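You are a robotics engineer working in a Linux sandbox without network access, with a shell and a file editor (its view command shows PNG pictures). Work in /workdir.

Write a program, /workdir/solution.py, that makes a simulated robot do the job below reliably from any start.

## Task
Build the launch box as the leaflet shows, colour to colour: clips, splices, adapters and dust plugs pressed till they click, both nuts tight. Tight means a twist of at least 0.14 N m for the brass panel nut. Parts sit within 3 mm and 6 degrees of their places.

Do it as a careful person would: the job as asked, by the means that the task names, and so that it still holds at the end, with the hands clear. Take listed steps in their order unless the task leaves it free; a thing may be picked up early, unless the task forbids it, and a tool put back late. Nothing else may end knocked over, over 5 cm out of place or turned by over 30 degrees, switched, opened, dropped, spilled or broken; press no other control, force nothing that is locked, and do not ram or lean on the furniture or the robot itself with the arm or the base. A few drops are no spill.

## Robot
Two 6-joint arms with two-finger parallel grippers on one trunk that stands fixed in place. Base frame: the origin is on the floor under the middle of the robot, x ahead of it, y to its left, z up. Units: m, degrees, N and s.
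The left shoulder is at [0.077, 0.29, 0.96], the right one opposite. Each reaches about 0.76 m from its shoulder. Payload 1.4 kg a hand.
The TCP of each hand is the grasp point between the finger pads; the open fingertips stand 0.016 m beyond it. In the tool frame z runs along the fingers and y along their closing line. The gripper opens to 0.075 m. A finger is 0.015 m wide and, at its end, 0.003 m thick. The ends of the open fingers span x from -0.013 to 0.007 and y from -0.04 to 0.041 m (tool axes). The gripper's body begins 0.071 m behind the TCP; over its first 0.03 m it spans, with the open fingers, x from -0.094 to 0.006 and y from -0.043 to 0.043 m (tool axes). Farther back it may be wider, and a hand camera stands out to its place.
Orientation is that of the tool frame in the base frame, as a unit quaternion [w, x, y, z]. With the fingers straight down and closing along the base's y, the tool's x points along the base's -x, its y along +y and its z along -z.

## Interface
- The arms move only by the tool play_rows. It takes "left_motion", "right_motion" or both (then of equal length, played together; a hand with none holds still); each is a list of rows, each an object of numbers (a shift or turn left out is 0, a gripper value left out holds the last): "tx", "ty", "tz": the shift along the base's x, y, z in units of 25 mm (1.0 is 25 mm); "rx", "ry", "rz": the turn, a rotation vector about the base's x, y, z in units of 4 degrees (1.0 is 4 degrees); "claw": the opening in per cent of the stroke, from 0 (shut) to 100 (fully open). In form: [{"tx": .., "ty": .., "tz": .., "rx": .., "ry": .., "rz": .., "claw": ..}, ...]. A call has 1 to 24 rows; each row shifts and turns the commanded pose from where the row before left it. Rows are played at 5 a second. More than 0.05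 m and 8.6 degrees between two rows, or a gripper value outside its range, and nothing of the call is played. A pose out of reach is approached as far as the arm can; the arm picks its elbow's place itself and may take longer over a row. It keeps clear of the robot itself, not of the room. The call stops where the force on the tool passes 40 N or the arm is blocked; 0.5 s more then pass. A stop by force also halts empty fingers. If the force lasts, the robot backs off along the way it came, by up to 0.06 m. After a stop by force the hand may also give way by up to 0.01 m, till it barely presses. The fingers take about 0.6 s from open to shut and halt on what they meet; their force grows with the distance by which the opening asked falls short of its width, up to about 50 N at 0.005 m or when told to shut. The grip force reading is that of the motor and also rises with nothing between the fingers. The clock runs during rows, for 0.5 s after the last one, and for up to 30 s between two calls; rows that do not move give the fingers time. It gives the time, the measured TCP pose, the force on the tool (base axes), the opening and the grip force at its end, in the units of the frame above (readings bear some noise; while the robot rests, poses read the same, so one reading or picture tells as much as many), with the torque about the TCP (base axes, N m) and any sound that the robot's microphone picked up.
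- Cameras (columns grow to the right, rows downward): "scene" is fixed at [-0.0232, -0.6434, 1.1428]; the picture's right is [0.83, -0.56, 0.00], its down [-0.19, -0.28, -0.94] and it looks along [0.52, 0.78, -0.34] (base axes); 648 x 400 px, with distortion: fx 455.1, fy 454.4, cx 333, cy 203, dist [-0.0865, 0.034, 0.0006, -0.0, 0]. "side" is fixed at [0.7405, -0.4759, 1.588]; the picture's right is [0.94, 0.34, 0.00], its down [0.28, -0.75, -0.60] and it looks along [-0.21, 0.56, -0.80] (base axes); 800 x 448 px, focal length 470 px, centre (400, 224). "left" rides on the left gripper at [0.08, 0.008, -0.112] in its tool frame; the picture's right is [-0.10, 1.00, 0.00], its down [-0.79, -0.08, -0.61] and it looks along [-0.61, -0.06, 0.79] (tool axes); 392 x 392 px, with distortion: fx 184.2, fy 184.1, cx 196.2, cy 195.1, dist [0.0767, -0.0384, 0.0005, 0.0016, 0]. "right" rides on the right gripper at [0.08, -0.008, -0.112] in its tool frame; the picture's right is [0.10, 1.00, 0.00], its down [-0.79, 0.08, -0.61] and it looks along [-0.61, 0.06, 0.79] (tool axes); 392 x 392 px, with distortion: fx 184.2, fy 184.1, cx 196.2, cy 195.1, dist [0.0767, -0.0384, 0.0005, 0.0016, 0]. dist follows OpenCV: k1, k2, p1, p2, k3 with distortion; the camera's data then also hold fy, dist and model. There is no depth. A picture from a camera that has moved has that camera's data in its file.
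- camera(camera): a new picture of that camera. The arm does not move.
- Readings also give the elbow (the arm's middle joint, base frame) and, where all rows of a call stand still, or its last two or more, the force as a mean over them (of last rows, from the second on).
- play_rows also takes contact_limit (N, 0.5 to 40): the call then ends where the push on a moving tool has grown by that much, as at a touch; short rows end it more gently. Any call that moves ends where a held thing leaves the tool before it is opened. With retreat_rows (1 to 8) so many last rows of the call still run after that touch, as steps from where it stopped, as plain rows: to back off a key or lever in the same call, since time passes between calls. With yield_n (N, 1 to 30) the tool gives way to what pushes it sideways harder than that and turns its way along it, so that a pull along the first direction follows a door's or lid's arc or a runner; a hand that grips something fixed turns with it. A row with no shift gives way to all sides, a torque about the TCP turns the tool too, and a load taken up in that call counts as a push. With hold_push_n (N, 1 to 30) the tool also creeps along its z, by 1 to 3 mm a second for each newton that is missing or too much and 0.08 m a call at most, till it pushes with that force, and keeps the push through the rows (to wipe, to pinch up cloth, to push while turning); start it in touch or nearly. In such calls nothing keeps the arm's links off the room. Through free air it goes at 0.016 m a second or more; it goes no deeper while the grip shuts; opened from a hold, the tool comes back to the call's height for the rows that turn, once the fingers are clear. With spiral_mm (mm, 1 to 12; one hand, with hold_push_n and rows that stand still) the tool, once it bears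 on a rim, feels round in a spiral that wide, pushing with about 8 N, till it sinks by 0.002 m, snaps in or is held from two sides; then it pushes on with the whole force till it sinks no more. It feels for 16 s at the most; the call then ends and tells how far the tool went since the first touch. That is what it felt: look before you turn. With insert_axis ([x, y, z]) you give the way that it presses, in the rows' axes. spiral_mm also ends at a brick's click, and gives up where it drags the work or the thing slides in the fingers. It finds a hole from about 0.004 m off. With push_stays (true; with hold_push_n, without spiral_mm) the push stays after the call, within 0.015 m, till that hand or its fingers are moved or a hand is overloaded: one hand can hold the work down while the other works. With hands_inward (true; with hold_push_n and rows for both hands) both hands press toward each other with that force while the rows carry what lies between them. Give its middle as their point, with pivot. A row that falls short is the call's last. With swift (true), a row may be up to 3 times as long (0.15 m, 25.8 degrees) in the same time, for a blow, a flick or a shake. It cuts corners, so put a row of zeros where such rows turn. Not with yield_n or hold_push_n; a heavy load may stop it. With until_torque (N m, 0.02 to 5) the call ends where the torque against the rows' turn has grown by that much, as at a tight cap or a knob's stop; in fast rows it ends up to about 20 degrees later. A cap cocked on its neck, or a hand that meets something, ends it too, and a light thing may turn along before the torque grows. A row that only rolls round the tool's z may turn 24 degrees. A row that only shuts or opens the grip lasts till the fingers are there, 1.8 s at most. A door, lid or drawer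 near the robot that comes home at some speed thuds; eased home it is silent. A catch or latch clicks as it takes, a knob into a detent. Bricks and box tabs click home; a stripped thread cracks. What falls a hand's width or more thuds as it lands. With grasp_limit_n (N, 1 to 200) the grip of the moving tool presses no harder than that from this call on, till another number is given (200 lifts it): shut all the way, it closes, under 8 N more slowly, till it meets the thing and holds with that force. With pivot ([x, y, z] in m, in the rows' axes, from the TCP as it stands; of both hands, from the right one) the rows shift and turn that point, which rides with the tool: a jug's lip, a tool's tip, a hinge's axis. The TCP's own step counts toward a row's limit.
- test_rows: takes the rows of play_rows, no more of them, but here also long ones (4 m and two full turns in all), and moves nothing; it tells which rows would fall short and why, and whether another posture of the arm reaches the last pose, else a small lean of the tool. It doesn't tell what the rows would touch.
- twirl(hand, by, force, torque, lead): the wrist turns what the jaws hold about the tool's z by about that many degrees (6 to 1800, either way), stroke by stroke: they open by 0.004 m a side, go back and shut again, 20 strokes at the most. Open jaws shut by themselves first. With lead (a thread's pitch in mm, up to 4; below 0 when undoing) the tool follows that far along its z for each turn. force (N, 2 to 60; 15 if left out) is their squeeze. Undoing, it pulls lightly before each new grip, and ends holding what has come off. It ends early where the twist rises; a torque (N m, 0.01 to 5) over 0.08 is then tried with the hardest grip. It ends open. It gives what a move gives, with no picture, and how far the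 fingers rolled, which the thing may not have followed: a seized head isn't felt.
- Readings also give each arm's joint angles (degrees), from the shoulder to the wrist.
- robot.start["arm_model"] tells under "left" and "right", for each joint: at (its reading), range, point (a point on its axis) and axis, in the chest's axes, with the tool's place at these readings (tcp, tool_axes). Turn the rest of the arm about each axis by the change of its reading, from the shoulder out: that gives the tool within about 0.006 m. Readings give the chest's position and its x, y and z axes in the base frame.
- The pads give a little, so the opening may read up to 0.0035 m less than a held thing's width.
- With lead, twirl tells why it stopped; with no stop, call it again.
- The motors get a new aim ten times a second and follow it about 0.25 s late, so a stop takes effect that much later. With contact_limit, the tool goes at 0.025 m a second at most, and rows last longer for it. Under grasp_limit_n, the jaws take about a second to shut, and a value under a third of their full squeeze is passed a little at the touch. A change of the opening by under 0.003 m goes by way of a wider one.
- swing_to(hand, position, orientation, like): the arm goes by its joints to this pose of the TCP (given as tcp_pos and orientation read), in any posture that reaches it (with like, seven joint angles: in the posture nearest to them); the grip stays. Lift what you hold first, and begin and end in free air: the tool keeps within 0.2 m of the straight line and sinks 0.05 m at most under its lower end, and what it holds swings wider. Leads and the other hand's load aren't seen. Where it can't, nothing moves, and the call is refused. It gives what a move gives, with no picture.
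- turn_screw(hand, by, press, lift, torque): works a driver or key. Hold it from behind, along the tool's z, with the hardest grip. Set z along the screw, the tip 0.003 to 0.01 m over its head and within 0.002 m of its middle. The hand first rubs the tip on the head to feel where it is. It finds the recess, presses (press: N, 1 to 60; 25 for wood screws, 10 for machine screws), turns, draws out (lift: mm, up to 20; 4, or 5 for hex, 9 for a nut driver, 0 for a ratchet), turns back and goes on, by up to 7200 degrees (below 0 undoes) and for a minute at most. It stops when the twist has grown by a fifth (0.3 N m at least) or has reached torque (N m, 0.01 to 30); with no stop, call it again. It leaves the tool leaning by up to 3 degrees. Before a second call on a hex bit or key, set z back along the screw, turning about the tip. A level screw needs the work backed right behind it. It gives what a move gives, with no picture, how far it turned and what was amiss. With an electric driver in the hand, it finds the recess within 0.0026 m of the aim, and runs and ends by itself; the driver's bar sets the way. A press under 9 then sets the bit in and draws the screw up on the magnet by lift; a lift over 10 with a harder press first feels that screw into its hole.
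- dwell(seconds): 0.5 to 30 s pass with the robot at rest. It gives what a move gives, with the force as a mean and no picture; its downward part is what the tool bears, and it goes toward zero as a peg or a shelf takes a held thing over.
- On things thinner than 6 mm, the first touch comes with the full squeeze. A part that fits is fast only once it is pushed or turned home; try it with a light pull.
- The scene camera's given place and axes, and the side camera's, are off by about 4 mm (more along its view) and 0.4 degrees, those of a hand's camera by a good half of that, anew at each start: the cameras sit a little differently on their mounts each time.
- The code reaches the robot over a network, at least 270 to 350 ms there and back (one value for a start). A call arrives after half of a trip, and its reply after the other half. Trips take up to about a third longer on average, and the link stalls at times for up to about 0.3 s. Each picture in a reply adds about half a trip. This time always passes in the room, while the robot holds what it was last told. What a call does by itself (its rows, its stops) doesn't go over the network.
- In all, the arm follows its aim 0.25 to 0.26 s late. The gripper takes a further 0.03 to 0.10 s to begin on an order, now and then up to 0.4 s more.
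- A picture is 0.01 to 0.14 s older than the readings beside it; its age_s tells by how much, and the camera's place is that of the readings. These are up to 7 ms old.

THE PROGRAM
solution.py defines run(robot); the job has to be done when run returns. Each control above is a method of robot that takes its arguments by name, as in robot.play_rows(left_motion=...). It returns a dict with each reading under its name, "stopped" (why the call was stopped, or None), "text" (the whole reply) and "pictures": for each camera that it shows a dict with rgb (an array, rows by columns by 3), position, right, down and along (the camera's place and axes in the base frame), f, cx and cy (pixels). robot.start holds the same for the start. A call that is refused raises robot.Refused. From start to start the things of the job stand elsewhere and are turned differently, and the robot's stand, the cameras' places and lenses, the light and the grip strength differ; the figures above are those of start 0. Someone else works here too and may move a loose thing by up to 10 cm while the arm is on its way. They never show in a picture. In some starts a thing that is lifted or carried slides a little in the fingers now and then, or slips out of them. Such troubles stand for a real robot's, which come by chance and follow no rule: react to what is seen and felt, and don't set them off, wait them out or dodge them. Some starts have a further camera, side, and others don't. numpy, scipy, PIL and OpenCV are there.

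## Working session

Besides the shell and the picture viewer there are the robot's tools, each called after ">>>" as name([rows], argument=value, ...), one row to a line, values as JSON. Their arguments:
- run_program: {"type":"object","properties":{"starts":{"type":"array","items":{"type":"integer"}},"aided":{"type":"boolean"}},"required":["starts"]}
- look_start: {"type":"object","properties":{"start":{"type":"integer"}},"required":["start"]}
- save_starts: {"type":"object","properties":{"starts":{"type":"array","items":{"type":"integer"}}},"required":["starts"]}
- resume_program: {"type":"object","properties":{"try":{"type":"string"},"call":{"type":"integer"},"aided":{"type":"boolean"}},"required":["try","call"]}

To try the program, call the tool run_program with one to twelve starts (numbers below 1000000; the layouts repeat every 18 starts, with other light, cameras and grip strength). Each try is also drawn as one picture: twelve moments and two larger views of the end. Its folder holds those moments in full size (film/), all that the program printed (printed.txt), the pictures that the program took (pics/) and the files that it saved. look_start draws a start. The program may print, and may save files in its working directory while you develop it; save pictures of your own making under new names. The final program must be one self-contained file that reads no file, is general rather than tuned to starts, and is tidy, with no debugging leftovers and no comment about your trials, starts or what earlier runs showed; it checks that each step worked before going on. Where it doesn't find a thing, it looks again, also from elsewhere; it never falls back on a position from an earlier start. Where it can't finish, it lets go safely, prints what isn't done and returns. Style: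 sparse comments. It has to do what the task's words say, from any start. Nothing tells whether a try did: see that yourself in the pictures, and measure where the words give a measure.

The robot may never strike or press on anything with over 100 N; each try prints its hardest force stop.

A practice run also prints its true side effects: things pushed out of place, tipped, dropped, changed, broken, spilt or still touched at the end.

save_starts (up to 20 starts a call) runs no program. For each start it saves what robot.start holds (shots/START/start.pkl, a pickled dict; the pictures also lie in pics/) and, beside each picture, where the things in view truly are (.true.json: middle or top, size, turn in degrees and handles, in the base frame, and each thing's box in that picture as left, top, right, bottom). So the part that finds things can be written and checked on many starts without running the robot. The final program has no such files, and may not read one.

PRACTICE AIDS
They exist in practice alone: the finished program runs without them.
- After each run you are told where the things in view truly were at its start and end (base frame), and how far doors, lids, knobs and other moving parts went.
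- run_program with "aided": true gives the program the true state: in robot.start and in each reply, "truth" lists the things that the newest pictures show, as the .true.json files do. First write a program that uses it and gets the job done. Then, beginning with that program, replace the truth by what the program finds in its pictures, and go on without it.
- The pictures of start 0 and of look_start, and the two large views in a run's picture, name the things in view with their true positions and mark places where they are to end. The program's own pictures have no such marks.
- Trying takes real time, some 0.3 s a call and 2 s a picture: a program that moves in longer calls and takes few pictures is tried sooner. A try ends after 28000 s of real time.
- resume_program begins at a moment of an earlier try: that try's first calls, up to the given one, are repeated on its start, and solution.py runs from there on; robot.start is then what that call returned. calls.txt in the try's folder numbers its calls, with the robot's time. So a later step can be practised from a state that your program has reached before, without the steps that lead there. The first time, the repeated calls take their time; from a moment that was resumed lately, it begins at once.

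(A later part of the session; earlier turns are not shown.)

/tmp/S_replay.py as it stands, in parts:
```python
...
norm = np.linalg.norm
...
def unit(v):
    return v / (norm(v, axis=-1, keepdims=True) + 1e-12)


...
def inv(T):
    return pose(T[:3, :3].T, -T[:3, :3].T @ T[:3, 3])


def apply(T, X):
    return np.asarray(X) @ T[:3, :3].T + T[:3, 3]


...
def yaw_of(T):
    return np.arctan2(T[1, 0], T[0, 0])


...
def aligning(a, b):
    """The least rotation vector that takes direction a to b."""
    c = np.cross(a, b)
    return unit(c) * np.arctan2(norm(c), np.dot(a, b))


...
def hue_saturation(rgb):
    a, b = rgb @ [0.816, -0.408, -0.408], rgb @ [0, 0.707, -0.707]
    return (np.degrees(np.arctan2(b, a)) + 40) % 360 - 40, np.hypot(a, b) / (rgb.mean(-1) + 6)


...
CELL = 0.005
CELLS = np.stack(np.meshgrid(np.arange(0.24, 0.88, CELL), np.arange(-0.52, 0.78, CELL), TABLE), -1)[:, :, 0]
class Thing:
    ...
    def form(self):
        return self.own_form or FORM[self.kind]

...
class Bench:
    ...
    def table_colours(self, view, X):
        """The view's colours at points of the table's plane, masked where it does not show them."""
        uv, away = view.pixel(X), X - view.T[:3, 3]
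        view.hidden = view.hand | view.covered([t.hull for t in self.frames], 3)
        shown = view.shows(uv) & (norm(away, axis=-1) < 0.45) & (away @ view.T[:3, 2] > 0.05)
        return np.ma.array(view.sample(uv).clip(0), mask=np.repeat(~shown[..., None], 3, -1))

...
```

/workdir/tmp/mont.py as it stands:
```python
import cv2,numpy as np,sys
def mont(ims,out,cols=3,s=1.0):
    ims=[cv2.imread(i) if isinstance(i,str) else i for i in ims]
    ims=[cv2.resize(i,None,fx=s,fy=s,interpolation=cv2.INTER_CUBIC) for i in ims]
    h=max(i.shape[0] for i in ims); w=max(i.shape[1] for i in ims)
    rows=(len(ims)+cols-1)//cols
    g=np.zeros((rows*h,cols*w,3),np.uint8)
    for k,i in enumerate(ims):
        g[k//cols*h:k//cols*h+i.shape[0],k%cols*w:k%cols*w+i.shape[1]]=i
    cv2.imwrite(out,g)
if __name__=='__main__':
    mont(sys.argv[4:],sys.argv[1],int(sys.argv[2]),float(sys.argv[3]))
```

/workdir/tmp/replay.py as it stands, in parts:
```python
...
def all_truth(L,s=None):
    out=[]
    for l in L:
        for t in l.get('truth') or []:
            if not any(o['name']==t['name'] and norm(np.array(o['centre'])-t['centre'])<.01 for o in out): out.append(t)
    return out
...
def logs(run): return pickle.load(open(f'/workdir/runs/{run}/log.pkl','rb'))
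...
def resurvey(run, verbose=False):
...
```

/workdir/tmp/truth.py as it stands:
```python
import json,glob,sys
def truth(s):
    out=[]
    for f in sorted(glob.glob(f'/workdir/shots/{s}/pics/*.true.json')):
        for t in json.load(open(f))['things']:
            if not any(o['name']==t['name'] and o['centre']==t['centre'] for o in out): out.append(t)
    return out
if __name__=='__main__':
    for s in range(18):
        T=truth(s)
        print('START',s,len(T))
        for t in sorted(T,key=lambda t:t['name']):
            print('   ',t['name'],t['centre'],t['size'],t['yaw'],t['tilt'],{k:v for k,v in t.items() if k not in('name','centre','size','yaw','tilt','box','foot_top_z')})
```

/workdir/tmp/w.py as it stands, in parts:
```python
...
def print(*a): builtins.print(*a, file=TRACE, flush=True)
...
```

```bash
cd /workdir; cat src/b_vision.py
```

```text
# ---------------------------------------------------------------- models (sizes in mm)

def box(x, y, z0, z1, dx, dy, colour=''):
    return False, np.array([x, y, (z0 + z1) / 2]) * MM, np.array([dx, dy, z1 - z0]) * MM / 2, colour


def disc(x, y, z0, z1, d, colour=''):
    return (True,) + box(x, y, z0, z1, d, d, colour)[1:]


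RGB = dict(table=(95, 98, 104), black=(35, 35, 37), alu=(185, 185, 188), white=(190, 188, 182),
           steel=(150, 150, 155), hole=(60, 60, 64), yellow=(215, 165, 20), orange=(215, 80, 25),
           red=(180, 35, 35), purple=(120, 80, 170), brass=(170, 130, 40),
           blue=(30, 55, 185), green=(40, 130, 55), beige=(200, 170, 115), teal=(45, 155, 165))
HUBS = {'yellow': (-46, 24), 'orange': (46, 24)}
CRADLES = ((-36, -36), (36, -36))
STUDS = ((-88, -14), (88, -14))
PORTS = {'blue': (-54, -38), 'green': (-18, -38), 'beige': (18, -38), 'teal': (54, -38)}
RIM, LEDGE, STUD_TOP, PIN_TOP, PLATE = 54.5, 50.0, 58.0, 38.3, 2.0


def case_solids():
    s = [box(0, 0, 0, 3, 206, 136, 'black'), box(0, -68, 16.5, 39.4, 110.6, 0.05, 'yellow')]
    for e in (-1, 1):
        s += [box(0, e * 66.5, 0, RIM, 206, 3, 'black'), box(e * 101.5, 0, 0, RIM, 3, 136, 'black')]
    for colour, (x, y) in HUBS.items():
        s += [disc(x, y, 3, 3.3, 40.3, colour), disc(x, y, 3, 27.2, 14.4, colour), disc(x, y, 3, PIN_TOP, 5, 'steel')]
    for x, y in STUDS:
        s += [box(np.sign(x) * 90, y, 0, LEDGE, 20, 20, 'black'), disc(x, y, LEDGE, STUD_TOP, 5, 'steel')]
    for (x0, y), e in itertools.product(CRADLES, (-1, 1)):
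        x = x0 + 16.7 * e
        for bx, by, top, dx, dy in ((x, y, 14.2, 11.7, 13.3), (x + 4.6 * e, y, 18.1, 2.5, 13.3),
                                    (x, y - 5.45, 19.5, 11.7, 2.5), (x, y + 5.45, 19.5, 11.7, 2.5)):
            s += [box(bx, by, 3, top, dx, dy, 'black'), box(bx, by, top, top + 0.02, dx, dy, 'white')]
    return s


def panel_solids():
    top, paint = PLATE, PLATE + 0.02
    s = [box(0, 0, 0, top, 198, 128, 'alu'), box(0, 14, 20, 26.5, 65, 13.3, 'black')]
    for colour, (x, y) in PORTS.items():
        s += [box(x, y, top, paint, 14, 11.6, 'hole')]
        s += [box(x, y + 11 * e, top, paint, 28, 6, colour) for e in (-1, 1)]
    for x, y in STUDS:
        s += [disc(x, y, top, paint, 7.2, 'hole'), disc(np.sign(x) * 26, 14, top, 20, 7.6, 'black')]
    return s


def raised(solids, dz):
    return [(r, c + UP * dz * MM, h, k) for r, c, h, k in solids]


def rings(solid, n=20):
    """The lower and the upper outline of a solid."""
    is_round, c, h, _ = solid
    a = np.linspace(0, 2 * np.pi, n, endpoint=False)
    ring = np.c_[np.cos(a), np.sin(a), 0 * a] * 1.008 if is_round else [[1, -1, 0], [1, 1, 0], [-1, 1, 0], [-1, -1, 0]]
    return c + ring * h - h[2] * UP, c + ring * h + h[2] * UP


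# Slabs from the foot up; 'dark' and 'light' mark a hole's mouth and the splice's cap.
SHAPES = {
    'spool': [disc(0, 0, 0, 2, 56), disc(0, 0, 2, 24, 50, 'none'), disc(0, 0, 24, 26, 56),
              disc(0, 0, 26, 26.02, 16, 'none')],
    'clip': [disc(0, 0, 0, 10.4, 23.7), disc(0, 0, 10.4, 11.7, 21.9), disc(0, 0, 0, 0.02, 5.2, 'dark')],
    'splice': [box(0, 0, 0, 4.7, 37.8, 6.1), box(0, 0, 4.7, 6.5, 30, 5.2, 'light')],
    'nut': [disc(0, 0, 0, 1.3, 15.5), disc(0, 0, 1.3, 7, 11), disc(0, 0, 7, 16.5, 21.2), disc(0, 0, 16.5, 17.7, 18.5)],
    'adapter': [box(0, 0, 0, 11, 13.2, 10.8), box(0, 0, 11, 13.4, 22, 10.9), box(0, 0, 13.4, 25.6, 13.1, 11.2),
                box(0, 0, 24.8, 24.82, 9, 7.2, 'dark')],
    'plug': [box(0, 0, 0, 8, 9, 7), box(0, 0, 8, 9.5, 13, 10.7), box(0, 0, 9.5, 20.3, 11.3, 5.7)],
}


class Solids:
    """Upright boxes and cylinders in one frame."""

    def __init__(self, solids):
        self.solids = solids
        self.round = np.array([s[0] for s in solids])
        self.lathed = self.round[0]
        self.mid = np.array([s[1] for s in solids])
        self.half = np.array([s[2] for s in solids])
        X = np.vstack([np.vstack(rings(s)) for s in solids])
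        self.hull = X[ConvexHull(X).vertices]
        self.size = np.ptp(self.hull, axis=0)
        self.middle = UP * self.hull[:, 2].max() / 2
        self.radius = norm(self.hull - self.middle, axis=1).max()

    def distances(self, X):
        """Signed distance of each point from the nearest solid."""
        d = abs(X[:, None] - self.mid) - self.half
        d[:, self.round, :2] = (norm(X[:, None, :2] - self.mid[self.round, :2], axis=2)
                                - self.half[self.round, 0])[..., None] * [1, 0] - [0, 1]
        return (norm(np.maximum(d, 0), axis=2) + np.minimum(d.max(2), 0)).min(1)

    def cast(self, eye, rays):
        """Distance to and index of the first solid on each ray (-1: none)."""
        rel = self.mid - eye
        i, k = np.nonzero((rel ** 2).sum(1) - (rays @ rel.T) ** 2 < (self.half ** 2).sum(1))
        d, c, h = np.where(abs(rays[i]) < 1e-9, 1e-9, rays[i]), rel[k], self.half[k]
        near, far = (c - np.sign(d) * h) / d, (c + np.sign(d) * h) / d
        r = self.round[k]
        a, b = (d[r, :2] ** 2).sum(1), (d[r, :2] * c[r, :2]).sum(1)
        q = b * b - a * ((c[r, :2] ** 2).sum(1) - h[r, 0] ** 2)
        root = np.sqrt(np.maximum(q, 0))
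        near[r, :2] = np.where(q > 0, (b - root) / a, np.inf)[:, None]
        far[r, :2] = ((b + root) / a)[:, None]
        t = near.max(1)
        hit = np.flatnonzero((t < far.min(1)) & (t > 0))
        hit = hit[np.argsort(-t[hit])]
        dist, index = np.full(len(rays), np.inf), np.full(len(rays), -1)
        dist[i[hit]], index[i[hit]] = t[hit], k[hit]
        return dist, index


class Model(Solids):
    """Case or panel, for edge fitting. The others give no edges but may hide some or lie behind them."""

    def __init__(self, solids, others=()):
        super().__init__([*solids, *others])
        self.own = solids
        self.rgb = np.array([RGB[s[3]] for s in self.solids] + [RGB['table']], float)
        self.paint = [s for s in solids if s[3] in CLASS]
        self.fixed = self.fixed_edges()

    @staticmethod
    def along(a, b):
        n = int(np.clip(norm(b - a) / 0.0025, 2, 30))
        return np.c_[a + (b - a) * (np.arange(n)[:, None] + 1) / (n + 1), np.tile(unit(b - a), (n, 1))]

    def fixed_edges(self):
        out = []
        for is_round, c, h, _ in self.own:
            ends = [(1,) if v < 1e-4 else (-1, 1) for v in h]
            if is_round:
                a = np.linspace(0, 2 * np.pi, int(np.clip(2500 * h[0], 10, 40)), endpoint=False)
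                ring = np.c_[np.cos(a), np.sin(a), 0 * a]
                out += [np.c_[c + h[0] * ring + e * h[2] * UP, np.cross(UP, ring)] for e in ends[2]]
                continue
            for i in np.flatnonzero(h >= MM):
                j, k = (i + 1) % 3, (i + 2) % 3
                E = np.diag(h)
                for m in (c + a * E[j] + b * E[k] for a in ends[j] for b in ends[k]):
                    out.append(self.along(m - E[i], m + E[i]))
        return np.vstack(out)

    def edges(self, eye):
        """Points on the edges with their tangents."""
        out = [self.fixed]
        for is_round, c, h, _ in self.own:
            e = (eye - c)[:2]
            if is_round and h[2] > MM and norm(e) > h[0]:
                for a in np.arctan2(e[1], e[0]) + np.array([-1, 1]) * np.arccos(h[0] / norm(e)):
                    m = c + h[0] * np.array([np.cos(a), np.sin(a), 0])
                    out.append(self.along(m - h[2] * UP, m + h[2] * UP))
        out = np.vstack(out)
        return out[:, :3], out[:, 3:]


# ---------------------------------------------------------------- pictures

RED, ORANGE, WARM, GREEN, TEAL, BLUE, PURPLE = range(1, 8)
# Hue range in degrees and least saturation of each class; brass, beige and yellow share one.
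HUES = {RED: (-20, 9, 0.4), ORANGE: (9, 29, 0.45), WARM: (29, 66, 0.2), GREEN: (100, 150, 0.3),
        TEAL: (165, 205, 0.3), BLUE: (215, 250, 0.5), PURPLE: (255, 295, 0.2)}
CLASS = dict(red=RED, orange=ORANGE, yellow=WARM, brass=WARM, beige=WARM, green=GREEN, teal=TEAL,
             blue=BLUE, purple=PURPLE)


def grown(mask, n):
    return cv2.dilate(np.uint8(mask), np.ones((2 * n + 1, 2 * n + 1), np.uint8)) > 0


def hue_saturation(rgb):
    a, b = rgb @ [0.816, -0.408, -0.408], rgb @ [0, 0.707, -0.707]
    return (np.degrees(np.arctan2(b, a)) + 40) % 360 - 40, np.hypot(a, b) / (rgb.mean(-1) + 6)


def colour_cast(rgb):
    few = rgb[::4, ::4].reshape(-1, 3)
    grey = few[(hue_saturation(few)[1] < 0.16) & (abs(few.mean(1) - 125) < 65)]
    return np.median(grey / grey.mean(1, keepdims=True), axis=0) if len(grey) > 100 else np.ones(3, np.float32)


def classify(rgb):
    """Each pixel's colour class (0: none)."""
    hue, saturation = hue_saturation(rgb)
    classes = np.zeros(hue.shape, np.uint8)
    for k, (low, high, least) in HUES.items():
        classes[(hue >= low) & (hue < high) & (saturation > least) & (saturation * rgb.mean(-1) > 12)] = k
    return classes


class Blob(namedtuple('Blob', 'hue pixels eye ray angle saturation whole')):
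    """A patch of colour; angle is the solid angle that it fills."""

    def at_height(self, z):
        return self.eye + self.ray * (z - self.eye[2]) / min(self.ray[2], -1e-3)

    def miss(self, X):
        return norm(np.cross(self.ray, X - self.eye))

    def slenderness(self):
        narrow, wide = np.linalg.eigvalsh(np.cov(self.pixels.T))
        return np.sqrt(wide / (narrow + 0.1))

    def area(self, X):
        return self.angle * norm(X - self.eye) ** 2


class View:
    """One picture. T is the camera's pose; hand marks the gripper, hidden all that edge fits skip."""

    def __init__(self, pic):
        self.rgb = np.asarray(pic['rgb'], np.float32)[..., :3]
        self.size = np.array(self.rgb.shape[1::-1])
        self.f = np.array([pic['f'], pic.get('fy') or pic['f']], float)
        self.c = np.array([pic['cx'], pic['cy']], float)
        self.k = np.zeros(5) if pic.get('dist') is None else np.array(pic['dist'], float)
        U, _, Vt = np.linalg.svd(np.column_stack([pic['right'], pic['down'], pic['along']]))
        self.T = pose(U @ Vt, pic['position'])
        self.hand = self.hidden = np.zeros(self.rgb.shape[:2], bool)
        self.cast = colour_cast(self.rgb)
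        self.balanced = self.rgb / self.cast
        self.colours = classify(self.balanced)

    def distort(self, n):
        x, y = n[..., 0], n[..., 1]
        r = np.minimum(x * x + y * y, 2.2)
        k1, k2, p1, p2, k3 = self.k
        g = 1 + r * (k1 + r * (k2 + r * k3))
        return np.stack([x * g + 2 * p1 * x * y + p2 * (r + 2 * x * x),
                         y * g + 2 * p2 * x * y + p1 * (r + 2 * y * y)], -1)

    def project(self, X):
        return self.distort(np.clip(X[..., :2] / np.maximum(X[..., 2:], 1e-3), -4, 4)) * self.f + self.c

    def pixel(self, X):
        return self.project(apply(inv(self.T), X))

    def rays(self, uv):
        d = (np.asarray(uv, float) - self.c) / self.f
        n = d.copy()
        for _ in range(6):
            n += d - self.distort(n)
        return unit(np.concatenate([n, np.ones_like(n[..., :1])], -1))

    def steepness(self, X):
        return unit(self.T[:3, 3] - X)[2]

    def shows(self, uv, margin=3):
        inside = (uv >= margin).all(-1) & (uv <= self.size - 1 - margin).all(-1)
        ij = np.int32(np.clip(uv + 0.5, 0, self.size - 1))
        return inside & ~self.hidden[ij[..., 1], ij[..., 0]]

    def sample(self, uv):
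        uv = uv.astype(np.float32)
        return cv2.remap(self.rgb, uv[..., 0], uv[..., 1], cv2.INTER_CUBIC, borderMode=cv2.BORDER_REPLICATE)

    def covered(self, pieces, grow=0):
        """Mask of the convex hulls of sets of points."""
        mask, camera = np.zeros(self.hidden.shape, np.uint8), inv(self.T)
        for X in pieces:
            X = apply(camera, X)
            X = X[X[:, 2] > 0.01]
            if len(X) > 2:
                cv2.fillConvexPoly(mask, cv2.convexHull(np.int32(self.project(X) * 8)), 1, shift=3)
        return grown(mask, grow)

    def blobs(self, hue, skip=False):
        """Patches of one colour class, largest first."""
        own = (self.colours == hue) & ~(self.hand | skip)
        count, labels = cv2.connectedComponents(np.uint8(grown(own, 1)))
        rows, columns = np.nonzero(own)
        label, beside_hand, out = labels[rows, columns], grown(self.hand, 1), []
        for k in np.flatnonzero(np.bincount(label, minlength=count) >= 10):
            uv = np.c_[columns, rows][label == k]
            ray, at = self.rays(uv.mean(0)), tuple(uv.T[::-1])
            whole = (uv > 0).all() and (uv < self.size - 1).all() and not beside_hand[at].any()
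            out.append(Blob(hue, uv, self.T[:3, 3], self.T[:3, :3] @ ray, len(uv) * ray[2] ** 3 / self.f.prod(),
                            np.percentile(hue_saturation(self.balanced[at])[1], 80), whole))
        return sorted(out, key=lambda b: -b.angle)


def visible_edges(view, model, M):
    """Edge points of a model at M (in the camera's frame), with image normals and colour steps."""
    eye = inv(M)[:3, 3]
    P, T = model.edges(eye)
    X = apply(M, P)
    keep = (X[:, 2] > 0.03) & view.shows(view.project(X))
    P, T = P[keep], T[keep]
    keep = model.cast(eye, unit(P - eye))[0] > norm(P - eye, axis=1) - 0.4 * MM
    P, T = P[keep], T[keep]
    uv = view.project(apply(M, P))
    N = unit(view.project(apply(M, P + T * 1e-4)) - uv)[:, ::-1] * [-1, 1]
    beside = uv + N * np.array([-1.4, -0.3, 0.3, 1.4])[:, None, None]
    rgb = model.rgb[model.cast(eye, view.rays(beside.reshape(-1, 2)) @ M[:3, :3])[1]].reshape(4, -1, 3)
    keep = (rgb[1] != rgb[2]).any(1) & (rgb[0] == rgb[1]).all(1) & (rgb[2] == rgb[3]).all(1)
    return P[keep], N[keep], unit(rgb[2] - rgb[1])[keep]


def match_edges(view, uv, N, step, reach):
    """The nearest strong colour step along each normal, and a weight for it."""
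    s = np.arange(-reach - 0.75, reach + 0.76, 0.25)
    line = uv[:, None] + N[:, None] * s[:, None]
    side = N[:, None, ::-1] * [0.7, -0.7]
    g = np.einsum('nsc,nc->ns', sum(view.sample(line + e * side) for e in (-1, 0, 1)) / 3, step)
    g, s = g[:, 4:] - g[:, :-4], s[3:-3]
    peak = (g[:, 1:-1] >= g[:, :-2]) & (g[:, 1:-1] > g[:, 2:])
    j = (g[:, 1:-1] * peak * np.exp(-0.5 * (s / reach) ** 2)).argmax(1)
    i = np.arange(len(uv))
    a, b, c = g[i, j], g[i, j + 1], g[i, j + 2]
    good = peak[i, j] & (b > 7)
    offset = np.where(good, s[j] + 0.125 * (a - c) / np.minimum(a - 2 * b + c, -1e-6), 0)
    return uv + N * offset[:, None], good * np.clip(b / 30, 0, 1)


def fit_edges(view, model, M, reaches, spread, least):
    """Refines M. Returns it with the share of edges met and the information on its twist."""
    start, prior = M, np.diag((0.3 / np.array(spread)) ** 2)
    for n, reach in enumerate(reaches):
        if n % 2 == 0 or n == len(reaches) - 1:
            P, N, step = visible_edges(view, model, M)
        if len(P) < 25:
            return M, 0.0, prior
        found, weight = match_edges(view, view.project(apply(M, P)), N, step, reach)
        for _ in range(3):
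            r, J = jacobian(lambda v: ((view.project(apply(M @ twist(v), P)) - found) * N).sum(1), np.zeros(6), 1e-5)
            w = weight / (1 + (r / (0.15 * reach)) ** 2)
            H = J.T @ (J * w[:, None])
            M = M @ twist(-np.linalg.solve(H + prior, J.T @ (w * r) + prior @ untwist(inv(start) @ M)))
    return M, np.sum((weight > 0) & (abs(r) < 0.6)) / max(len(r), least), H + prior


# ---------------------------------------------------------------- small parts in pictures

def slab_faces(solid):
    """Faces of a slab: corner points, outward normal, and the shading channels that they feed."""
    _, c, h, mark = solid
    low, high = rings(solid)
    faces = [(high, UP), (low, -UP)]
    if h[2] > 1e-4:
        faces += [(np.array([low[i - 1], low[i], high[i], high[i - 1]]), unit((low[i - 1] + high[i]) / 2 - c))
                  for i in range(len(low))]
    out = []
    for points, n in faces:
        feed = [0, 0, 0, 1] if mark == 'dark' else np.r_[n ** 2, 0] * (mark != 'none')
        out.append((points, n, tuple(255.0 * np.array(feed)), mark == 'light'))
    return out


class Shape(Solids):
    """A small part as a stack of slabs, drawn as coverage maps for its differently lit faces."""
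    FINE = 5

    def __init__(self, slabs, matt=0.5):
        super().__init__(slabs)
        self.matt = matt
        self.light = any(s[3] == 'light' for s in slabs)
        faces = [(s[1][2], f) for s in slabs for f in slab_faces(s)]
        self.level = np.array([z for z, _ in faces])
        self.span = np.array([s[2][2] + (s[2][2] < 1e-4) * 2 * MM for s in slabs for _ in slab_faces(s)])
        self.points = np.vstack([f[0] for _, f in faces])
        self.ends = np.cumsum([0] + [len(f[0]) for _, f in faces])
        self.normals = np.array([f[1] for _, f in faces])
        self.feeds = [f[2] for _, f in faces]
        self.cap = np.array([f[3] for _, f in faces])

    def sides(self):
        """The orientations in which the part can lie on its side, with its top toward x."""
        out, a = [], rad(np.arange(50, 131))
        for axis in range(1 if self.lathed else 2):
            height = ((self.hull - self.middle)[:, [axis, 2]] @ [np.sin(a), -np.cos(a)]).max(0)
            out += [rot_y(a[i]) @ rot_z(-axis * np.pi / 2) for i in range(12, 69) if height[i - 12:i + 13].argmin() == 12]
        return out

    def draw(self, view, M, up, corner, size):
        eye, bright = inv(M)[:3, 3], self.cap & (self.normals @ up > 0.7)
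        uv = np.int32(((view.project(apply(M, self.points)) - corner + 0.5) * self.FINE - 0.5) * 16)
        canvas = np.zeros((size[1] * self.FINE, size[0] * self.FINE, 4), np.uint8)
        front = np.flatnonzero(((eye - self.points[self.ends[:-1]]) * self.normals).sum(1) > 0)
        for i in front[np.argsort((self.span - abs(self.level - eye[2]))[front], kind='stable')]:
            cv2.fillConvexPoly(canvas, uv[self.ends[i]:self.ends[i + 1]], (0, 0, 0, 255) if bright[i] else self.feeds[i], shift=4)
        return np.float32(cv2.resize(canvas, tuple(int(v) for v in size), interpolation=cv2.INTER_AREA)) / 255


class Patch:
    """The pixels round a part, reduced to how much of the part's colour each one holds."""

    def __init__(self, view, hue, centre, radius, screened, alike):
        """The part may be covered where screened, and other things of its colour may show where alike."""
        self.view, self.camera = view, inv(view.T)
        X = apply(self.camera, centre)
        uv = view.project(X)
        reach = np.ptp(view.project(X + radius * np.r_[np.eye(3), -np.eye(3)]), axis=0) / 2 + 4
        self.corner = np.int32(np.clip(uv - reach, 0, view.size - 8))
        self.size = np.int32(np.clip(uv + reach + 1, self.corner + 8, view.size)) - self.corner
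        window = np.s_[self.corner[1]:self.corner[1] + self.size[1], self.corner[0]:self.corner[0] + self.size[0]]
        rgb, classes = view.balanced[window], view.colours[window]
        own = classes == hue
        self.use = ~grown(cv2.erode(np.uint8((classes > 0) & ~own), np.ones((3, 3))), 3)
        screened, alike = screened[window], alike[window]
        own &= self.use & ~alike
        self.floor, self.ceiling = np.where(alike, 0, -9)[self.use], np.where(screened, 0, 9)[self.use]
        self.clear = ~(screened | alike)[self.use]
        self.count = int(own.sum())
        mean = rgb[own].mean(0) if self.count else np.array(RGB[next(k for k in CLASS if CLASS[k] == hue)], float)
        around = np.r_[rgb[self.use & ~grown(classes == hue, 3)], np.full((20, 3), 60.0)]
        tint = rgb @ np.linalg.solve(around.T @ around / len(around) + 30 * np.eye(3), mean)
        light = rgb @ [0.299, 0.587, 0.114]
        self.inner = ~(grown(~own, 1) | screened)
        self.tint = tint[self.use] / (np.percentile(tint[own], 80) if self.count else np.inf)
        self.light = np.float32(light / (np.percentile(light[own], 65) if self.count else 100))

    def misfit(self, shape, T):
        """Residuals of the part at T: its outline in the blurred colour, its faces in the brightness."""
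        faces = cv2.GaussianBlur(shape.draw(self.view, self.camera @ T, T[2, :3], self.corner, self.size), (3, 3), 0.45)
        cover = faces.sum(2)
        solid = cover ** 6 * self.use + 1e-6
        around = cv2.GaussianBlur(solid * self.light, (5, 5), 0.8) / cv2.GaussianBlur(solid, (5, 5), 0.8)
        lit = cover * (solid * self.light + (1 - solid) * around)
        B = cv2.GaussianBlur(np.dstack([cover, faces[..., 3], lit]), (7, 7), 1.15)[self.use]
        expect = np.array([0.9, 0, 0] if shape.light else [0.2, 0, 0.75])
        a = np.linalg.solve(B.T * self.clear @ B + 3 * np.eye(3), B.T * self.clear @ self.tint + 3 * expect)
        a *= max(1.0, 0.7 / max(a[0] + a[2], 0.1))
        C, light = faces[self.inner], self.light[self.inner]
        expect = np.r_[0.6 + 0.45 * T[2, :3] ** 2, 1.3 if shape.light else 0.4]
        b = np.linalg.solve(C.T @ C + np.eye(4), C.T @ light + expect)
        b[3] = max(b[3], 1.5 * b[:3].mean()) if shape.light else min(b[3], 0.8 * b[:3].mean())
        return np.r_[np.clip(B @ a - self.tint, self.floor, self.ceiling), shape.matt * (C @ b - cover[self.inner] * light)]


def refine(residual, x, step, rounds=6):
    """Gauss-Newton with central differences; returns the parameters and the sum of squares."""
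    r = residual(x)
    for _ in range(rounds):
        J = np.column_stack([(residual(x + e) - residual(x - e)) / 2 for e in np.diag(step)])
        d = -np.linalg.solve(J.T @ J + 1e-3 * np.eye(len(x)), J.T @ r)
        d /= max(1.0, abs(d).max() / 8)
        for gain in (1.0, 0.4):
            trial = residual(x + gain * d * step)
            if trial @ trial < r @ r:
                x, r = x + gain * d * step, trial
                break
        else:
            break
        if abs(d).max() < 0.15:
            break
    return x, float(r @ r)


SHAPE = {kind: Shape(slabs, 0.05 if kind == 'nut' else 0.4) for kind, slabs in SHAPES.items()}


def fit_part(shape, patches, T, freedom, spread, rounds=6):
    """Fits a part's pose. Each row of freedom is a shift and a turn about its middle, with its spread."""
    middle, freedom, spread = apply(T, shape.middle), np.asarray(freedom, float), np.asarray(spread, float)

    def at(x):
        v = x @ freedom
        return shifted(turned(T, v[3:], middle), v[:3])

    def residual(x):
        return np.concatenate([p.misfit(shape, at(x)) for p in patches] + [0.3 * x / spread])

    step = np.where(norm(freedom[:, :3], axis=1) > 0, 0.35 * MM, rad(2.5))
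    x, cost = refine(residual, np.zeros(len(step)), step, rounds)
    return at(x), cost / max(1, sum(p.count for p in patches))
```

```bash
cd /workdir; sed -n 300,319p src/g_job.py; cat tmp/t70.py; cat tmp/t60.py; cat tmp/t39.py; ls runs/032_start5 runs/032_start6 | head -120
```

```text
        if arm.weight:
            arm.weight = 0.0
            arm.glide(tool, free_air=False)
        self.land(arm, tool)
        self.release(arm)
        thing.put(flat(*thing.T[:2, 3], yaw_of(thing.T)) if tilt_of(thing.T) < rad(25) else shifted(thing.T, -UP * thing.lift))

    def make_way(self, thing, grasp):
        """Moves a part that lies on the thing or hinders the grasp; tells whether there was one."""
        riders = [p for p in self.bench.loose if p is not thing and p.known and p.lift > thing.lift + 4 * MM
                  and clearance(p.centre[None] - UP * (p.centre[2] - TABLE - p.lift), thing, 0.01) < 6 * MM]
        other = riders[0] if riders else grasp.blocker
        if other and self.inspect(other):
            self.shift(other, aside=True, patient=False)
        return other is not None

    def shift(self, thing, aside=False, patient=True):
        """Sets a thing down where the left arm can work with it; a patient shift first clears the way."""
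        bench = self.bench
        holds = [(arm, g) for arm in (self.left, self.right) for g in grasps(bench, arm, thing, 40)]
from replay import *
j=state('032_start6','st_1034'); print([(t.kind,(t.centre*1e3).round(),np.degrees(yaw_of(t.T)).round(),(t.form.size*1e3).round()) for t in j.bench.fixtures])
j=state('032_start5','st_420'); b=j.bench; print([(t.kind,(t.centre*1e3).round(),np.degrees(yaw_of(t.T)).round(),(t.form.size*1e3).round()) for t in j.bench.fixtures])
p=next(p for p in b.loose if p.kind=='splice'); print(p.centre,p.grounded,[(t.kind,t.hue,round(float(t.spacing(p.centre))*1e3)) for t in b.things if t.spacing(p.centre)<.05])
for a in (j.left,j.right): print(a.side,[(round(g.cost,1),g.blocker) for g in grasps(b,a,p,40)][:5])
from replay import *
from mont import mont
# crops round a kind's estimate: cols zoom halfsize kind RUN:i,j
cols,k,h,kind=int(sys.argv[1]),int(sys.argv[2]),int(sys.argv[3]),sys.argv[4]; ims=[]
for a in sys.argv[5:]:
    run,ii=a.split(':'); L=logs(run)
    for i in ii.split(','):
        l=L[int(i)]; b,v,arm=scene(l); c=[p for p in b.parts if p.kind==kind and (p.on is None or p.held)]
        p=min(c,key=lambda p:norm(v.pixel(p.centre)-[196,130])); u=np.clip(v.pixel(p.centre),h,392-h).astype(int)
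        im=cv2.resize(np.uint8(v.rgb[u[1]-h:u[1]+h,u[0]-h:u[0]+h]),None,fx=k,fy=k,interpolation=cv2.INTER_CUBIC)[...,::-1].copy()
        cv2.putText(im,f"{run[9:]}:{i} {l['tag'].split()[-1]}",(3,14),0,.5,(255,255,255),1); ims.append(im)
mont(ims,'/workdir/tmp/a.png',cols)
from replay import *
from mont import mont
ims=[]
for a in sys.argv[3:]:
    run,ii=a.split(':'); L=logs(run)
    for i in ii.split(','):
        l=L[int(i)]; b,v,arm=scene(l); k=int(sys.argv[2]); im=overlay(b,v,k); im=im[:300*k] if k<3 else im[110*k:230*k,136*k:256*k]; im=im.copy(); cv2.putText(im,f"{run[3:]}:{i} {l['tag']}",(3,14),0,.5,(255,255,255),1); ims.append(im)
mont(ims,'/workdir/tmp/a.png',int(sys.argv[1]))
runs/032_start5:
calls.txt
film
film.png
log.pkl
pics
printed.txt
solution.py
st_173.pkl
st_210.pkl
st_252.pkl
st_292.pkl
st_345.pkl
st_412.pkl
st_420.pkl
st_431.pkl
st_442.pkl
st_453.pkl
st_464.pkl
st_475.pkl
st_486.pkl
trace.txt

runs/032_start6:
calls.txt
film
film.png
log.pkl
pics
printed.txt
solution.py
st_1034.pkl
st_1045.pkl
st_1070.pkl
st_1100.pkl
st_1129.pkl
st_1150.pkl
st_1462.pkl
st_1727.pkl
st_173.pkl
st_240.pkl
st_272.pkl
st_314.pkl
st_377.pkl
st_430.pkl
st_500.pkl
st_540.pkl
st_705.pkl
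st_867.pkl
st_963.pkl
tr_1042.pkl
tr_1067.pkl
tr_1097.pkl
tr_1126.pkl
tr_1147.pkl
tr_1449.pkl
tr_1714.pkl
tr_1936.pkl
trace.txt
trouble_1042.png
trouble_1067.png
trouble_1097.png
trouble_1126.png
trouble_1147.png
trouble_1449.png
trouble_1714.png
trouble_1936.png
```

```bash
cd /workdir/tmp; cat t45.py | head -30; ls /tmp/survey*.pkl | head -40; cat > t71.py <<'E'
from replay import *
from mont import mont
ims=[]
for run in sys.argv[1:]:
    L=logs(run); n=next((i for i,l in enumerate(L) if 'things' in l and len(l['things'])>5),len(L))
    job,views,L=resurvey(run); b=job.bench
    seen, white = np.zeros((2,) + CELLS.shape[:2]); acc=[]
    for view in views:
        rgb = b.table_colours(view, CELLS); shown = ~rgb.mask[..., 0]
        light, saturation = rgb.data[shown].mean(1), hue_saturation(rgb.data[shown] / view.cast)[1]
        seen[shown] += 1; white[shown] += (saturation < 0.25) & (light > 1.5 * np.percentile(np.r_[light[saturation < 0.2], 100], 35)); acc.append(rgb)
    med=np.ma.median(np.ma.stack(acc),0).filled(0)
    k=3
    A=cv2.resize(np.uint8(med.clip(0,255))[...,::-1],None,fx=k,fy=k,interpolation=cv2.INTER_NEAREST)
    Bm=cv2.resize(np.uint8(255*white/np.maximum(seen,1)),None,fx=k,fy=k,interpolation=cv2.INTER_NEAREST); Bm=np.dstack([Bm]*3)
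    def px(X): return np.int32(((X[...,:2]-CELLS[0,0,:2])/CELL+.5)*k)
    for f in b.fixtures:
        c=apply(f.T,np.array([[1,1,0],[1,-1,0],[-1,-1,0],[-1,1,0]])*f.form.size/2)
        for im in (A,Bm): cv2.polylines(im,[px(c)],True,(0,0,255),1)
    tr=[t for t in all_truth(L) if 'rest' in t['name']]
    print(run,[(np.round(np.array(t['centre'])*1e3),np.round(np.array(t['size'])*1e3),t.get('turn')) for t in tr]); print('   ',[((f.centre*1e3).round(),round(np.degrees(yaw_of(f.T))),(f.form.size*1e3).round()) for f in b.fixtures if f.kind=='tray'])
    ims.append(np.rot90(np.hstack([A,Bm])).copy()[:, ::-1].copy())
mont(ims,'/workdir/tmp/a.png',2)
E
export OMP_NUM_THREADS=1 OPENBLAS_NUM_THREADS=1; time python3 t71.py 032_start5 032_start6
```

```text
from replay import *
for s in range(18):
    b,views,L=survey(s); b.chart(views); tr=truth(s); lf=[f for f in b.fixtures if f.kind=='leaflet']
    b.parts=[]
    for v in views: b.notice(v)
    P=[t for t in tr if thue(t)]
    d=sorted((round(min(f.spacing(np.array(t['centre'])) for f in lf)*1e3),t['name']) for t in P)[:2]
    miss=[t['name'] for t in P if not any(p.hue==thue(t) and norm(p.centre-t['centre'])<.025 for p in b.parts)]
    extra=[(p.kind,p.hue,*(p.centre[:2]*1e3).round().tolist()) for p in b.parts if p.hue!=TEAL and not any(p.hue==thue(t) and norm(p.centre-t['centre'])<.025 for t in P)]
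    far=sorted([(round(min(norm((p.centre-shoulder(h))[:2]) for h in SIGN)*1e3),p.kind) for p in b.parts])[-2:]
    print(s,len(b.parts),len(P),[round(np.degrees(yaw_of(f.T))) for f in lf],d,'miss',miss,'extra',extra,far,[(t['name'],t['centre'],t['size'],t['yaw']) for t in tr if 'leaf' in t['name']])
/tmp/survey0.pkl
/tmp/survey1.pkl
/tmp/survey10.pkl
/tmp/survey11.pkl
/tmp/survey12.pkl
/tmp/survey13.pkl
/tmp/survey14.pkl
/tmp/survey15.pkl
/tmp/survey16.pkl
/tmp/survey17.pkl
/tmp/survey2.pkl
/tmp/survey3.pkl
/tmp/survey4.pkl
/tmp/survey5.pkl
/tmp/survey6.pkl
/tmp/survey7.pkl
/tmp/survey8.pkl
/tmp/survey9.pkl
032_start5 []
    [(array([428.,  45., 747.]), 0, array([69., 64., 15.])), (array([ 560., -130.,  747.]), 0, array([ 94., 164.,  15.]))]
032_start6 []
    [(array([415.,  93., 747.]), 0, array([64., 59., 15.])), (array([470., -62., 747.]), 0, array([ 94., 189.,  15.]))]
real	0m14.874s
user	0m12.833s
sys	0m1.973s
```

View /workdir/tmp/a.png

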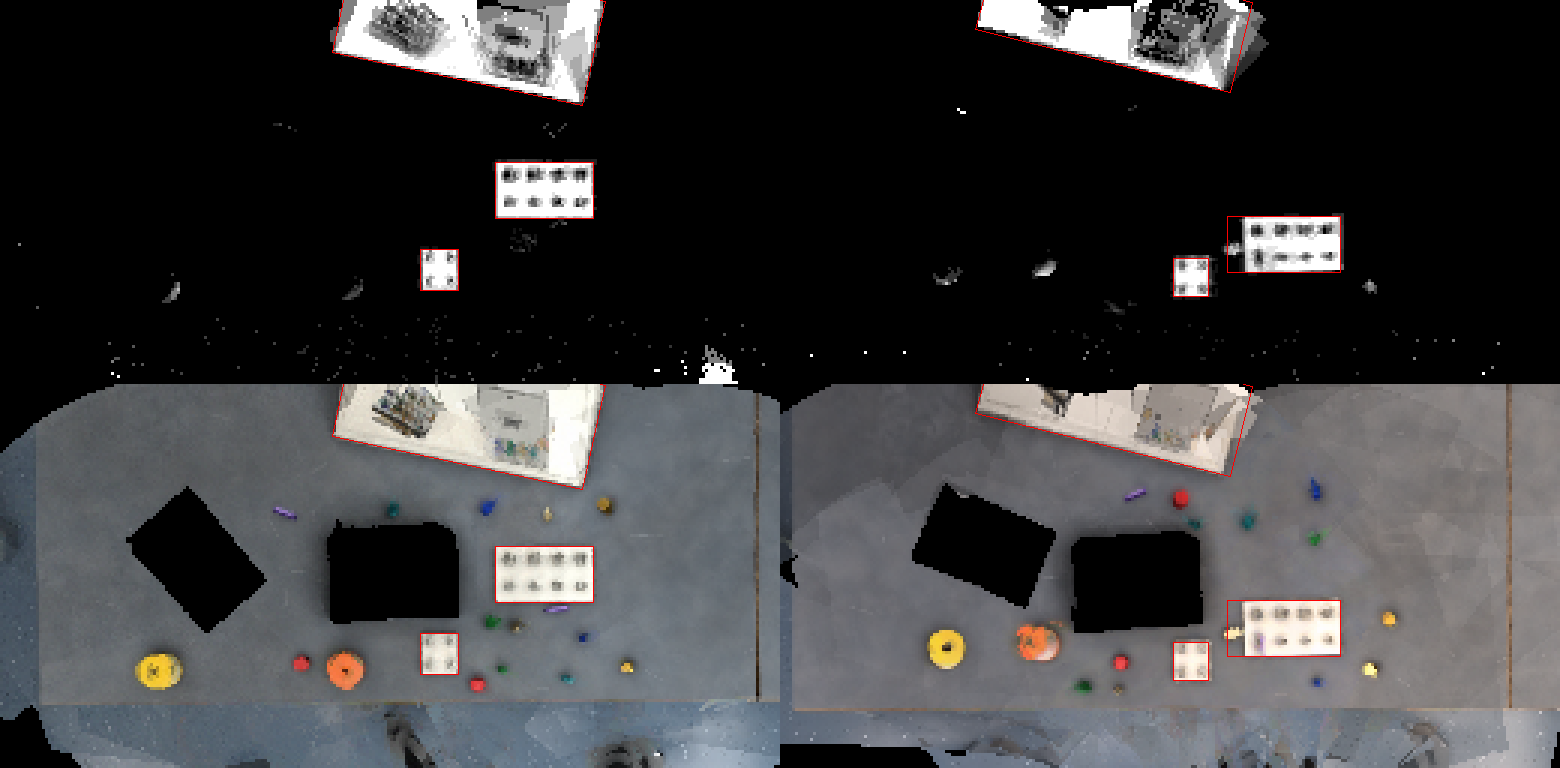

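```bash
cd /workdir/tmp; cat truth.py; python3 -c "
from truth import truth
for s in range(18):
    print(s,[(t['name'],[round(x*1e3) for x in t['centre']],[round(x*1e3) for x in t['size']],t.get('yaw')) for t in truth(s) if 'rest' in t['name'] or 'tray' in t['name']])
"
```

```text
import json,glob,sys
def truth(s):
    out=[]
    for f in sorted(glob.glob(f'/workdir/shots/{s}/pics/*.true.json')):
        for t in json.load(open(f))['things']:
            if not any(o['name']==t['name'] and o['centre']==t['centre'] for o in out): out.append(t)
    return out
if __name__=='__main__':
    for s in range(18):
        T=truth(s)
        print('START',s,len(T))
        for t in sorted(T,key=lambda t:t['name']):
            print('   ',t['name'],t['centre'],t['size'],t['yaw'],t['tilt'],{k:v for k,v in t.items() if k not in('name','centre','size','yaw','tilt','box','foot_top_z')})
0 []
1 []
2 []
3 []
4 []
5 []
6 []
7 []
8 []
9 []
10 []
11 []
12 []
13 []
14 []
15 []
16 []
17 []
```

```bash
cd /workdir/tmp; cat t63.py; grep -n "inspect\|->" ../runs/032_start6/trace.txt | grep -A1 -i "adapter/3" | head -50; for s in 2 3 5 6 7 8 9 10 11 13 15 17; do grep -h -- "-> True" ../runs/032_start$s/trace.txt | grep -v " t[0-9])" | sed "s/^ */$s /" ; done | head -60
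```

```text
from replay import *
D=[]
for run in sorted(glob.glob('/workdir/runs/02[3-9]_*')+glob.glob('/workdir/runs/03*')):
    run=run.split('/')[-1]
    try: L=logs(run)
    except Exception: continue
    for i in range(len(L)-1):
        a,b=L[i],L[i+1]
        if not(a['tag'].endswith('look_at') and b['tag'].endswith('look_at') and a['h']==b['h'] and 'things' in a and b['n']-a['n']<25): continue
        for t in b['truth'] or []:
            if 'splice' not in t['name']: continue
            c=np.array(t['centre'])
            if c[2]>.746: continue
            ok=True; S_=[]
            for l in (a,b):
                X=apply(inv(l['T']),c)
                if not(norm(X)<.3 and X[2]>0 and abs(X[0]/X[2])<.16 and -.85<X[1]/X[2]<-.28): ok=False
            if ok and norm(aligning(unit(c-a['T'][:3,3]),unit(c-b['T'][:3,3])))>.2:
                D.append((run,i,t,[{k:l[k] for k in('pic','T','tool','width','things','tag')} for l in (a,b)]))
pickle.dump(D,open('/tmp/splices.pkl','wb')); print(len(D)); print(D[0][2]); print([(d[0],d[1],round((d[2]['centre'][2]-.74)*1e3)) for d in D])
182: 1644 #1034  inspect adapter/3(460,26,-8.1 y0 t0)
183:            -> True adapter/3(460,24,6.0 y-163 t90)
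190: 1680 #1049  inspect adapter/3(460,24,6.0 y-163 t90)
191:            -> True adapter/3(462,26,6.0 y-163 t90)
198: 1729 #1074  inspect adapter/3(460,27,2.7 y-163 t90)
199:            -> True adapter/3(459,24,6.0 y-162 t90)
206: 1783 #1104  inspect adapter/3(458,25,6.0 y-162 t90)
207:            -> True adapter/3(461,24,6.0 y-159 t90)
214: 1836 #1133  inspect adapter/3(467,20,5.1 y-156 t90)
215:            -> True adapter/3(455,25,6.0 y7 t90)
222: 1868 #1152  inspect adapter/3(455,26,6.0 y7 t90)
223:            -> True adapter/3(457,26,6.0 y-173 t90)
226:             -> width 12.4 grip [ 0.   -1.66  1.19  0.22  0.    0.  ]
228: 1915 #1178  inspect adapter/3(396,162,0.0 y-103 t0)
229:            -> True adapter/3(404,161,0.0 y79 t0)
231:            -> width 10.2 grip [-1.51 -0.1   1.57 -0.    0.24 -0.  ]
252: 2245 #1464  inspect adapter/3(436,214,0.0 y-138 t0)
253:            -> True adapter/3(436,214,0.0 y42 t0)
255:            -> width 10.2 grip [-0.38  0.18  0.38 -0.    0.27 -0.  ]
276: 2536 #1729  inspect adapter/3(439,240,0.0 y56 t0)
277:            -> True adapter/3(439,240,0.0 y56 t0)
279:            -> width 10.2 grip [-0.93  0.74 -1.28  0.   -0.02  0.  ]
2 -> True splice/7(350,41,16.7 y20 t11)
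2 -> True spool/2(433,455,0.0 y47 t90)
6 -> True adapter/3(460,24,6.0 y-163 t90)
6 -> True adapter/3(462,26,6.0 y-163 t90)
6 -> True adapter/3(459,24,6.0 y-162 t90)
6 -> True adapter/3(461,24,6.0 y-159 t90)
6 -> True adapter/3(455,25,6.0 y7 t90)
6 -> True adapter/3(457,26,6.0 y-173 t90)
8 -> True plug/6(413,457,0.0 y79 t94)
8 -> True plug/3(397,465,0.0 y160 t103)
10 -> True splice/7(427,-61,0.0 y128 t90)
10 -> True splice/7(437,-47,3.9 y115 t90)
13 -> True plug/5(414,-146,0.0 y-39 t103)
```

```bash
cd /workdir/tmp; cat > t72.py <<'E'
from replay import *
D=[]
for run in sorted(glob.glob('/workdir/runs/02[6-9]_*')+glob.glob('/workdir/runs/03*')):
    run=run.split('/')[-1]
    try: L=logs(run)
    except Exception: continue
    for i in range(len(L)-1):
        a,b=L[i],L[i+1]
        if not(a['tag'].endswith('look_at') and b['tag'].endswith('look_at') and a['h']==b['h'] and 'things' in a and b['n']-a['n']<25): continue
        for t in b['truth'] or []:
            if 'adapter' not in t['name'] and 'plug' not in t['name']: continue
            c=np.array(t['centre'])
            if c[2]>.775: continue
            ok=True
            for l in (a,b):
                X=apply(inv(l['T']),c)
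                if not(norm(X)<.3 and X[2]>0 and abs(X[0]/X[2])<.16 and -.85<X[1]/X[2]<-.28): ok=False
            if ok and norm(aligning(unit(c-a['T'][:3,3]),unit(c-b['T'][:3,3])))>.2:
                D.append((run,i,t,[{k:l[k] for k in('pic','T','tool','width','things','tag')} for l in (a,b)]))
pickle.dump(D,open('/tmp/small.pkl','wb')); print(len(D)); print(D[0][2]); print([(d[0],d[1],d[2]['name'],d[2]['tilt']) for d in D if d[2]['tilt']>10])
E
export OMP_NUM_THREADS=1 OPENBLAS_NUM_THREADS=1; time python3 t72.py; cat t64.py
```

```text
211
{'name': 'beige dust plug', 'centre': [0.493, 0.005, 0.75], 'size': [0.013, 0.011, 0.021], 'yaw': 69.0, 'tilt': 0, 'foot_top_z': [0.74, 0.761]}
[('027_start13', 139, 'blue dust plug', 93), ('027_start16', 153, 'blue dust plug', 93), ('027_start16', 157, 'blue dust plug', 93), ('028_start11', 64, 'green dust plug', 93), ('028_start9', 60, 'green dust plug', 102), ('030_start27', 67, 'beige dust plug', 102), ('030_start27', 71, 'beige dust plug', 102), ('031_start13', 324, 'green dust plug', 102), ('031_start13', 329, 'green dust plug', 102), ('031_start6', 123, 'beige panel adapter', 89), ('032_start6', 240, 'beige panel adapter', 89), ('032_start6', 244, 'beige panel adapter', 89), ('032_start6', 250, 'beige panel adapter', 89), ('032_start6', 256, 'beige panel adapter', 89), ('032_start6', 262, 'beige panel adapter', 89), ('032_start6', 268, 'beige panel adapter', 89), ('032_start6', 274, 'beige panel adapter', 180), ('032_start6', 334, 'beige panel adapter', 180), ('032_start6', 392, 'beige panel adapter', 180), ('032_start8', 388, 'blue dust plug', 93), ('032_start8', 421, 'beige dust plug', 102)]
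from replay import *
D=pickle.load(open('/tmp/splices.pkl','rb')); out=[]
for run,i,t,ls in D:
    sc=[scene(l) for l in ls]; b=sc[0][0]; views=[s[1] for s in sc]
    c=np.array(t['centre']); b.parts=[p for p in b.parts if not(p.hue==PURPLE and norm(p.centre-c)<.03)]
    part=Thing('splice',PURPLE,pose(p=c)); b.parts.append(part); blobs=[b.blob_of(v,part) for v in views]
    if None in blobs: continue
    X=triangulate(blobs,c[2],.003); shape=SHAPE['splice']; patches=[b.patch(v,part,X,shape.radius+3*MM) for v in views]; res=[]
    fit=lambda T:fit_part(shape,patches,T,FREE[[0,1,2,5]],np.repeat([.01,.5],3)[[0,1,2,5]],4)
    full=rad(np.arange(0,360,22.5))
    for R in [np.eye(3)]+shape.sides()+[rot_x(np.pi)]:
        trials=[pose(rot_z(a)@R,X-rot_z(a)@R@shape.middle) for a in full[:8]]
        T=min(trials,key=lambda T:sum(np.sum(p.misfit(shape,T)**2) for p in patches))
        T,cost=fit(T)
        if abs(R[2,2])<.5: 
            T2,c2=fit(turned(T,UP*np.pi,apply(T,shape.middle))); res.append(min(cost,c2)); other=max(cost,c2)
        else: res.append(cost)
    print(run,i,'tilt',t['tilt'],'up %.3f'%res[0],'side %.2f'%(res[1]/res[0]),'wrongside %.2f'%(other/res[0]),'over %.2f'%(res[2]/res[0]))
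real	0m4.918s
user	0m2.282s
sys	0m2.322s
```

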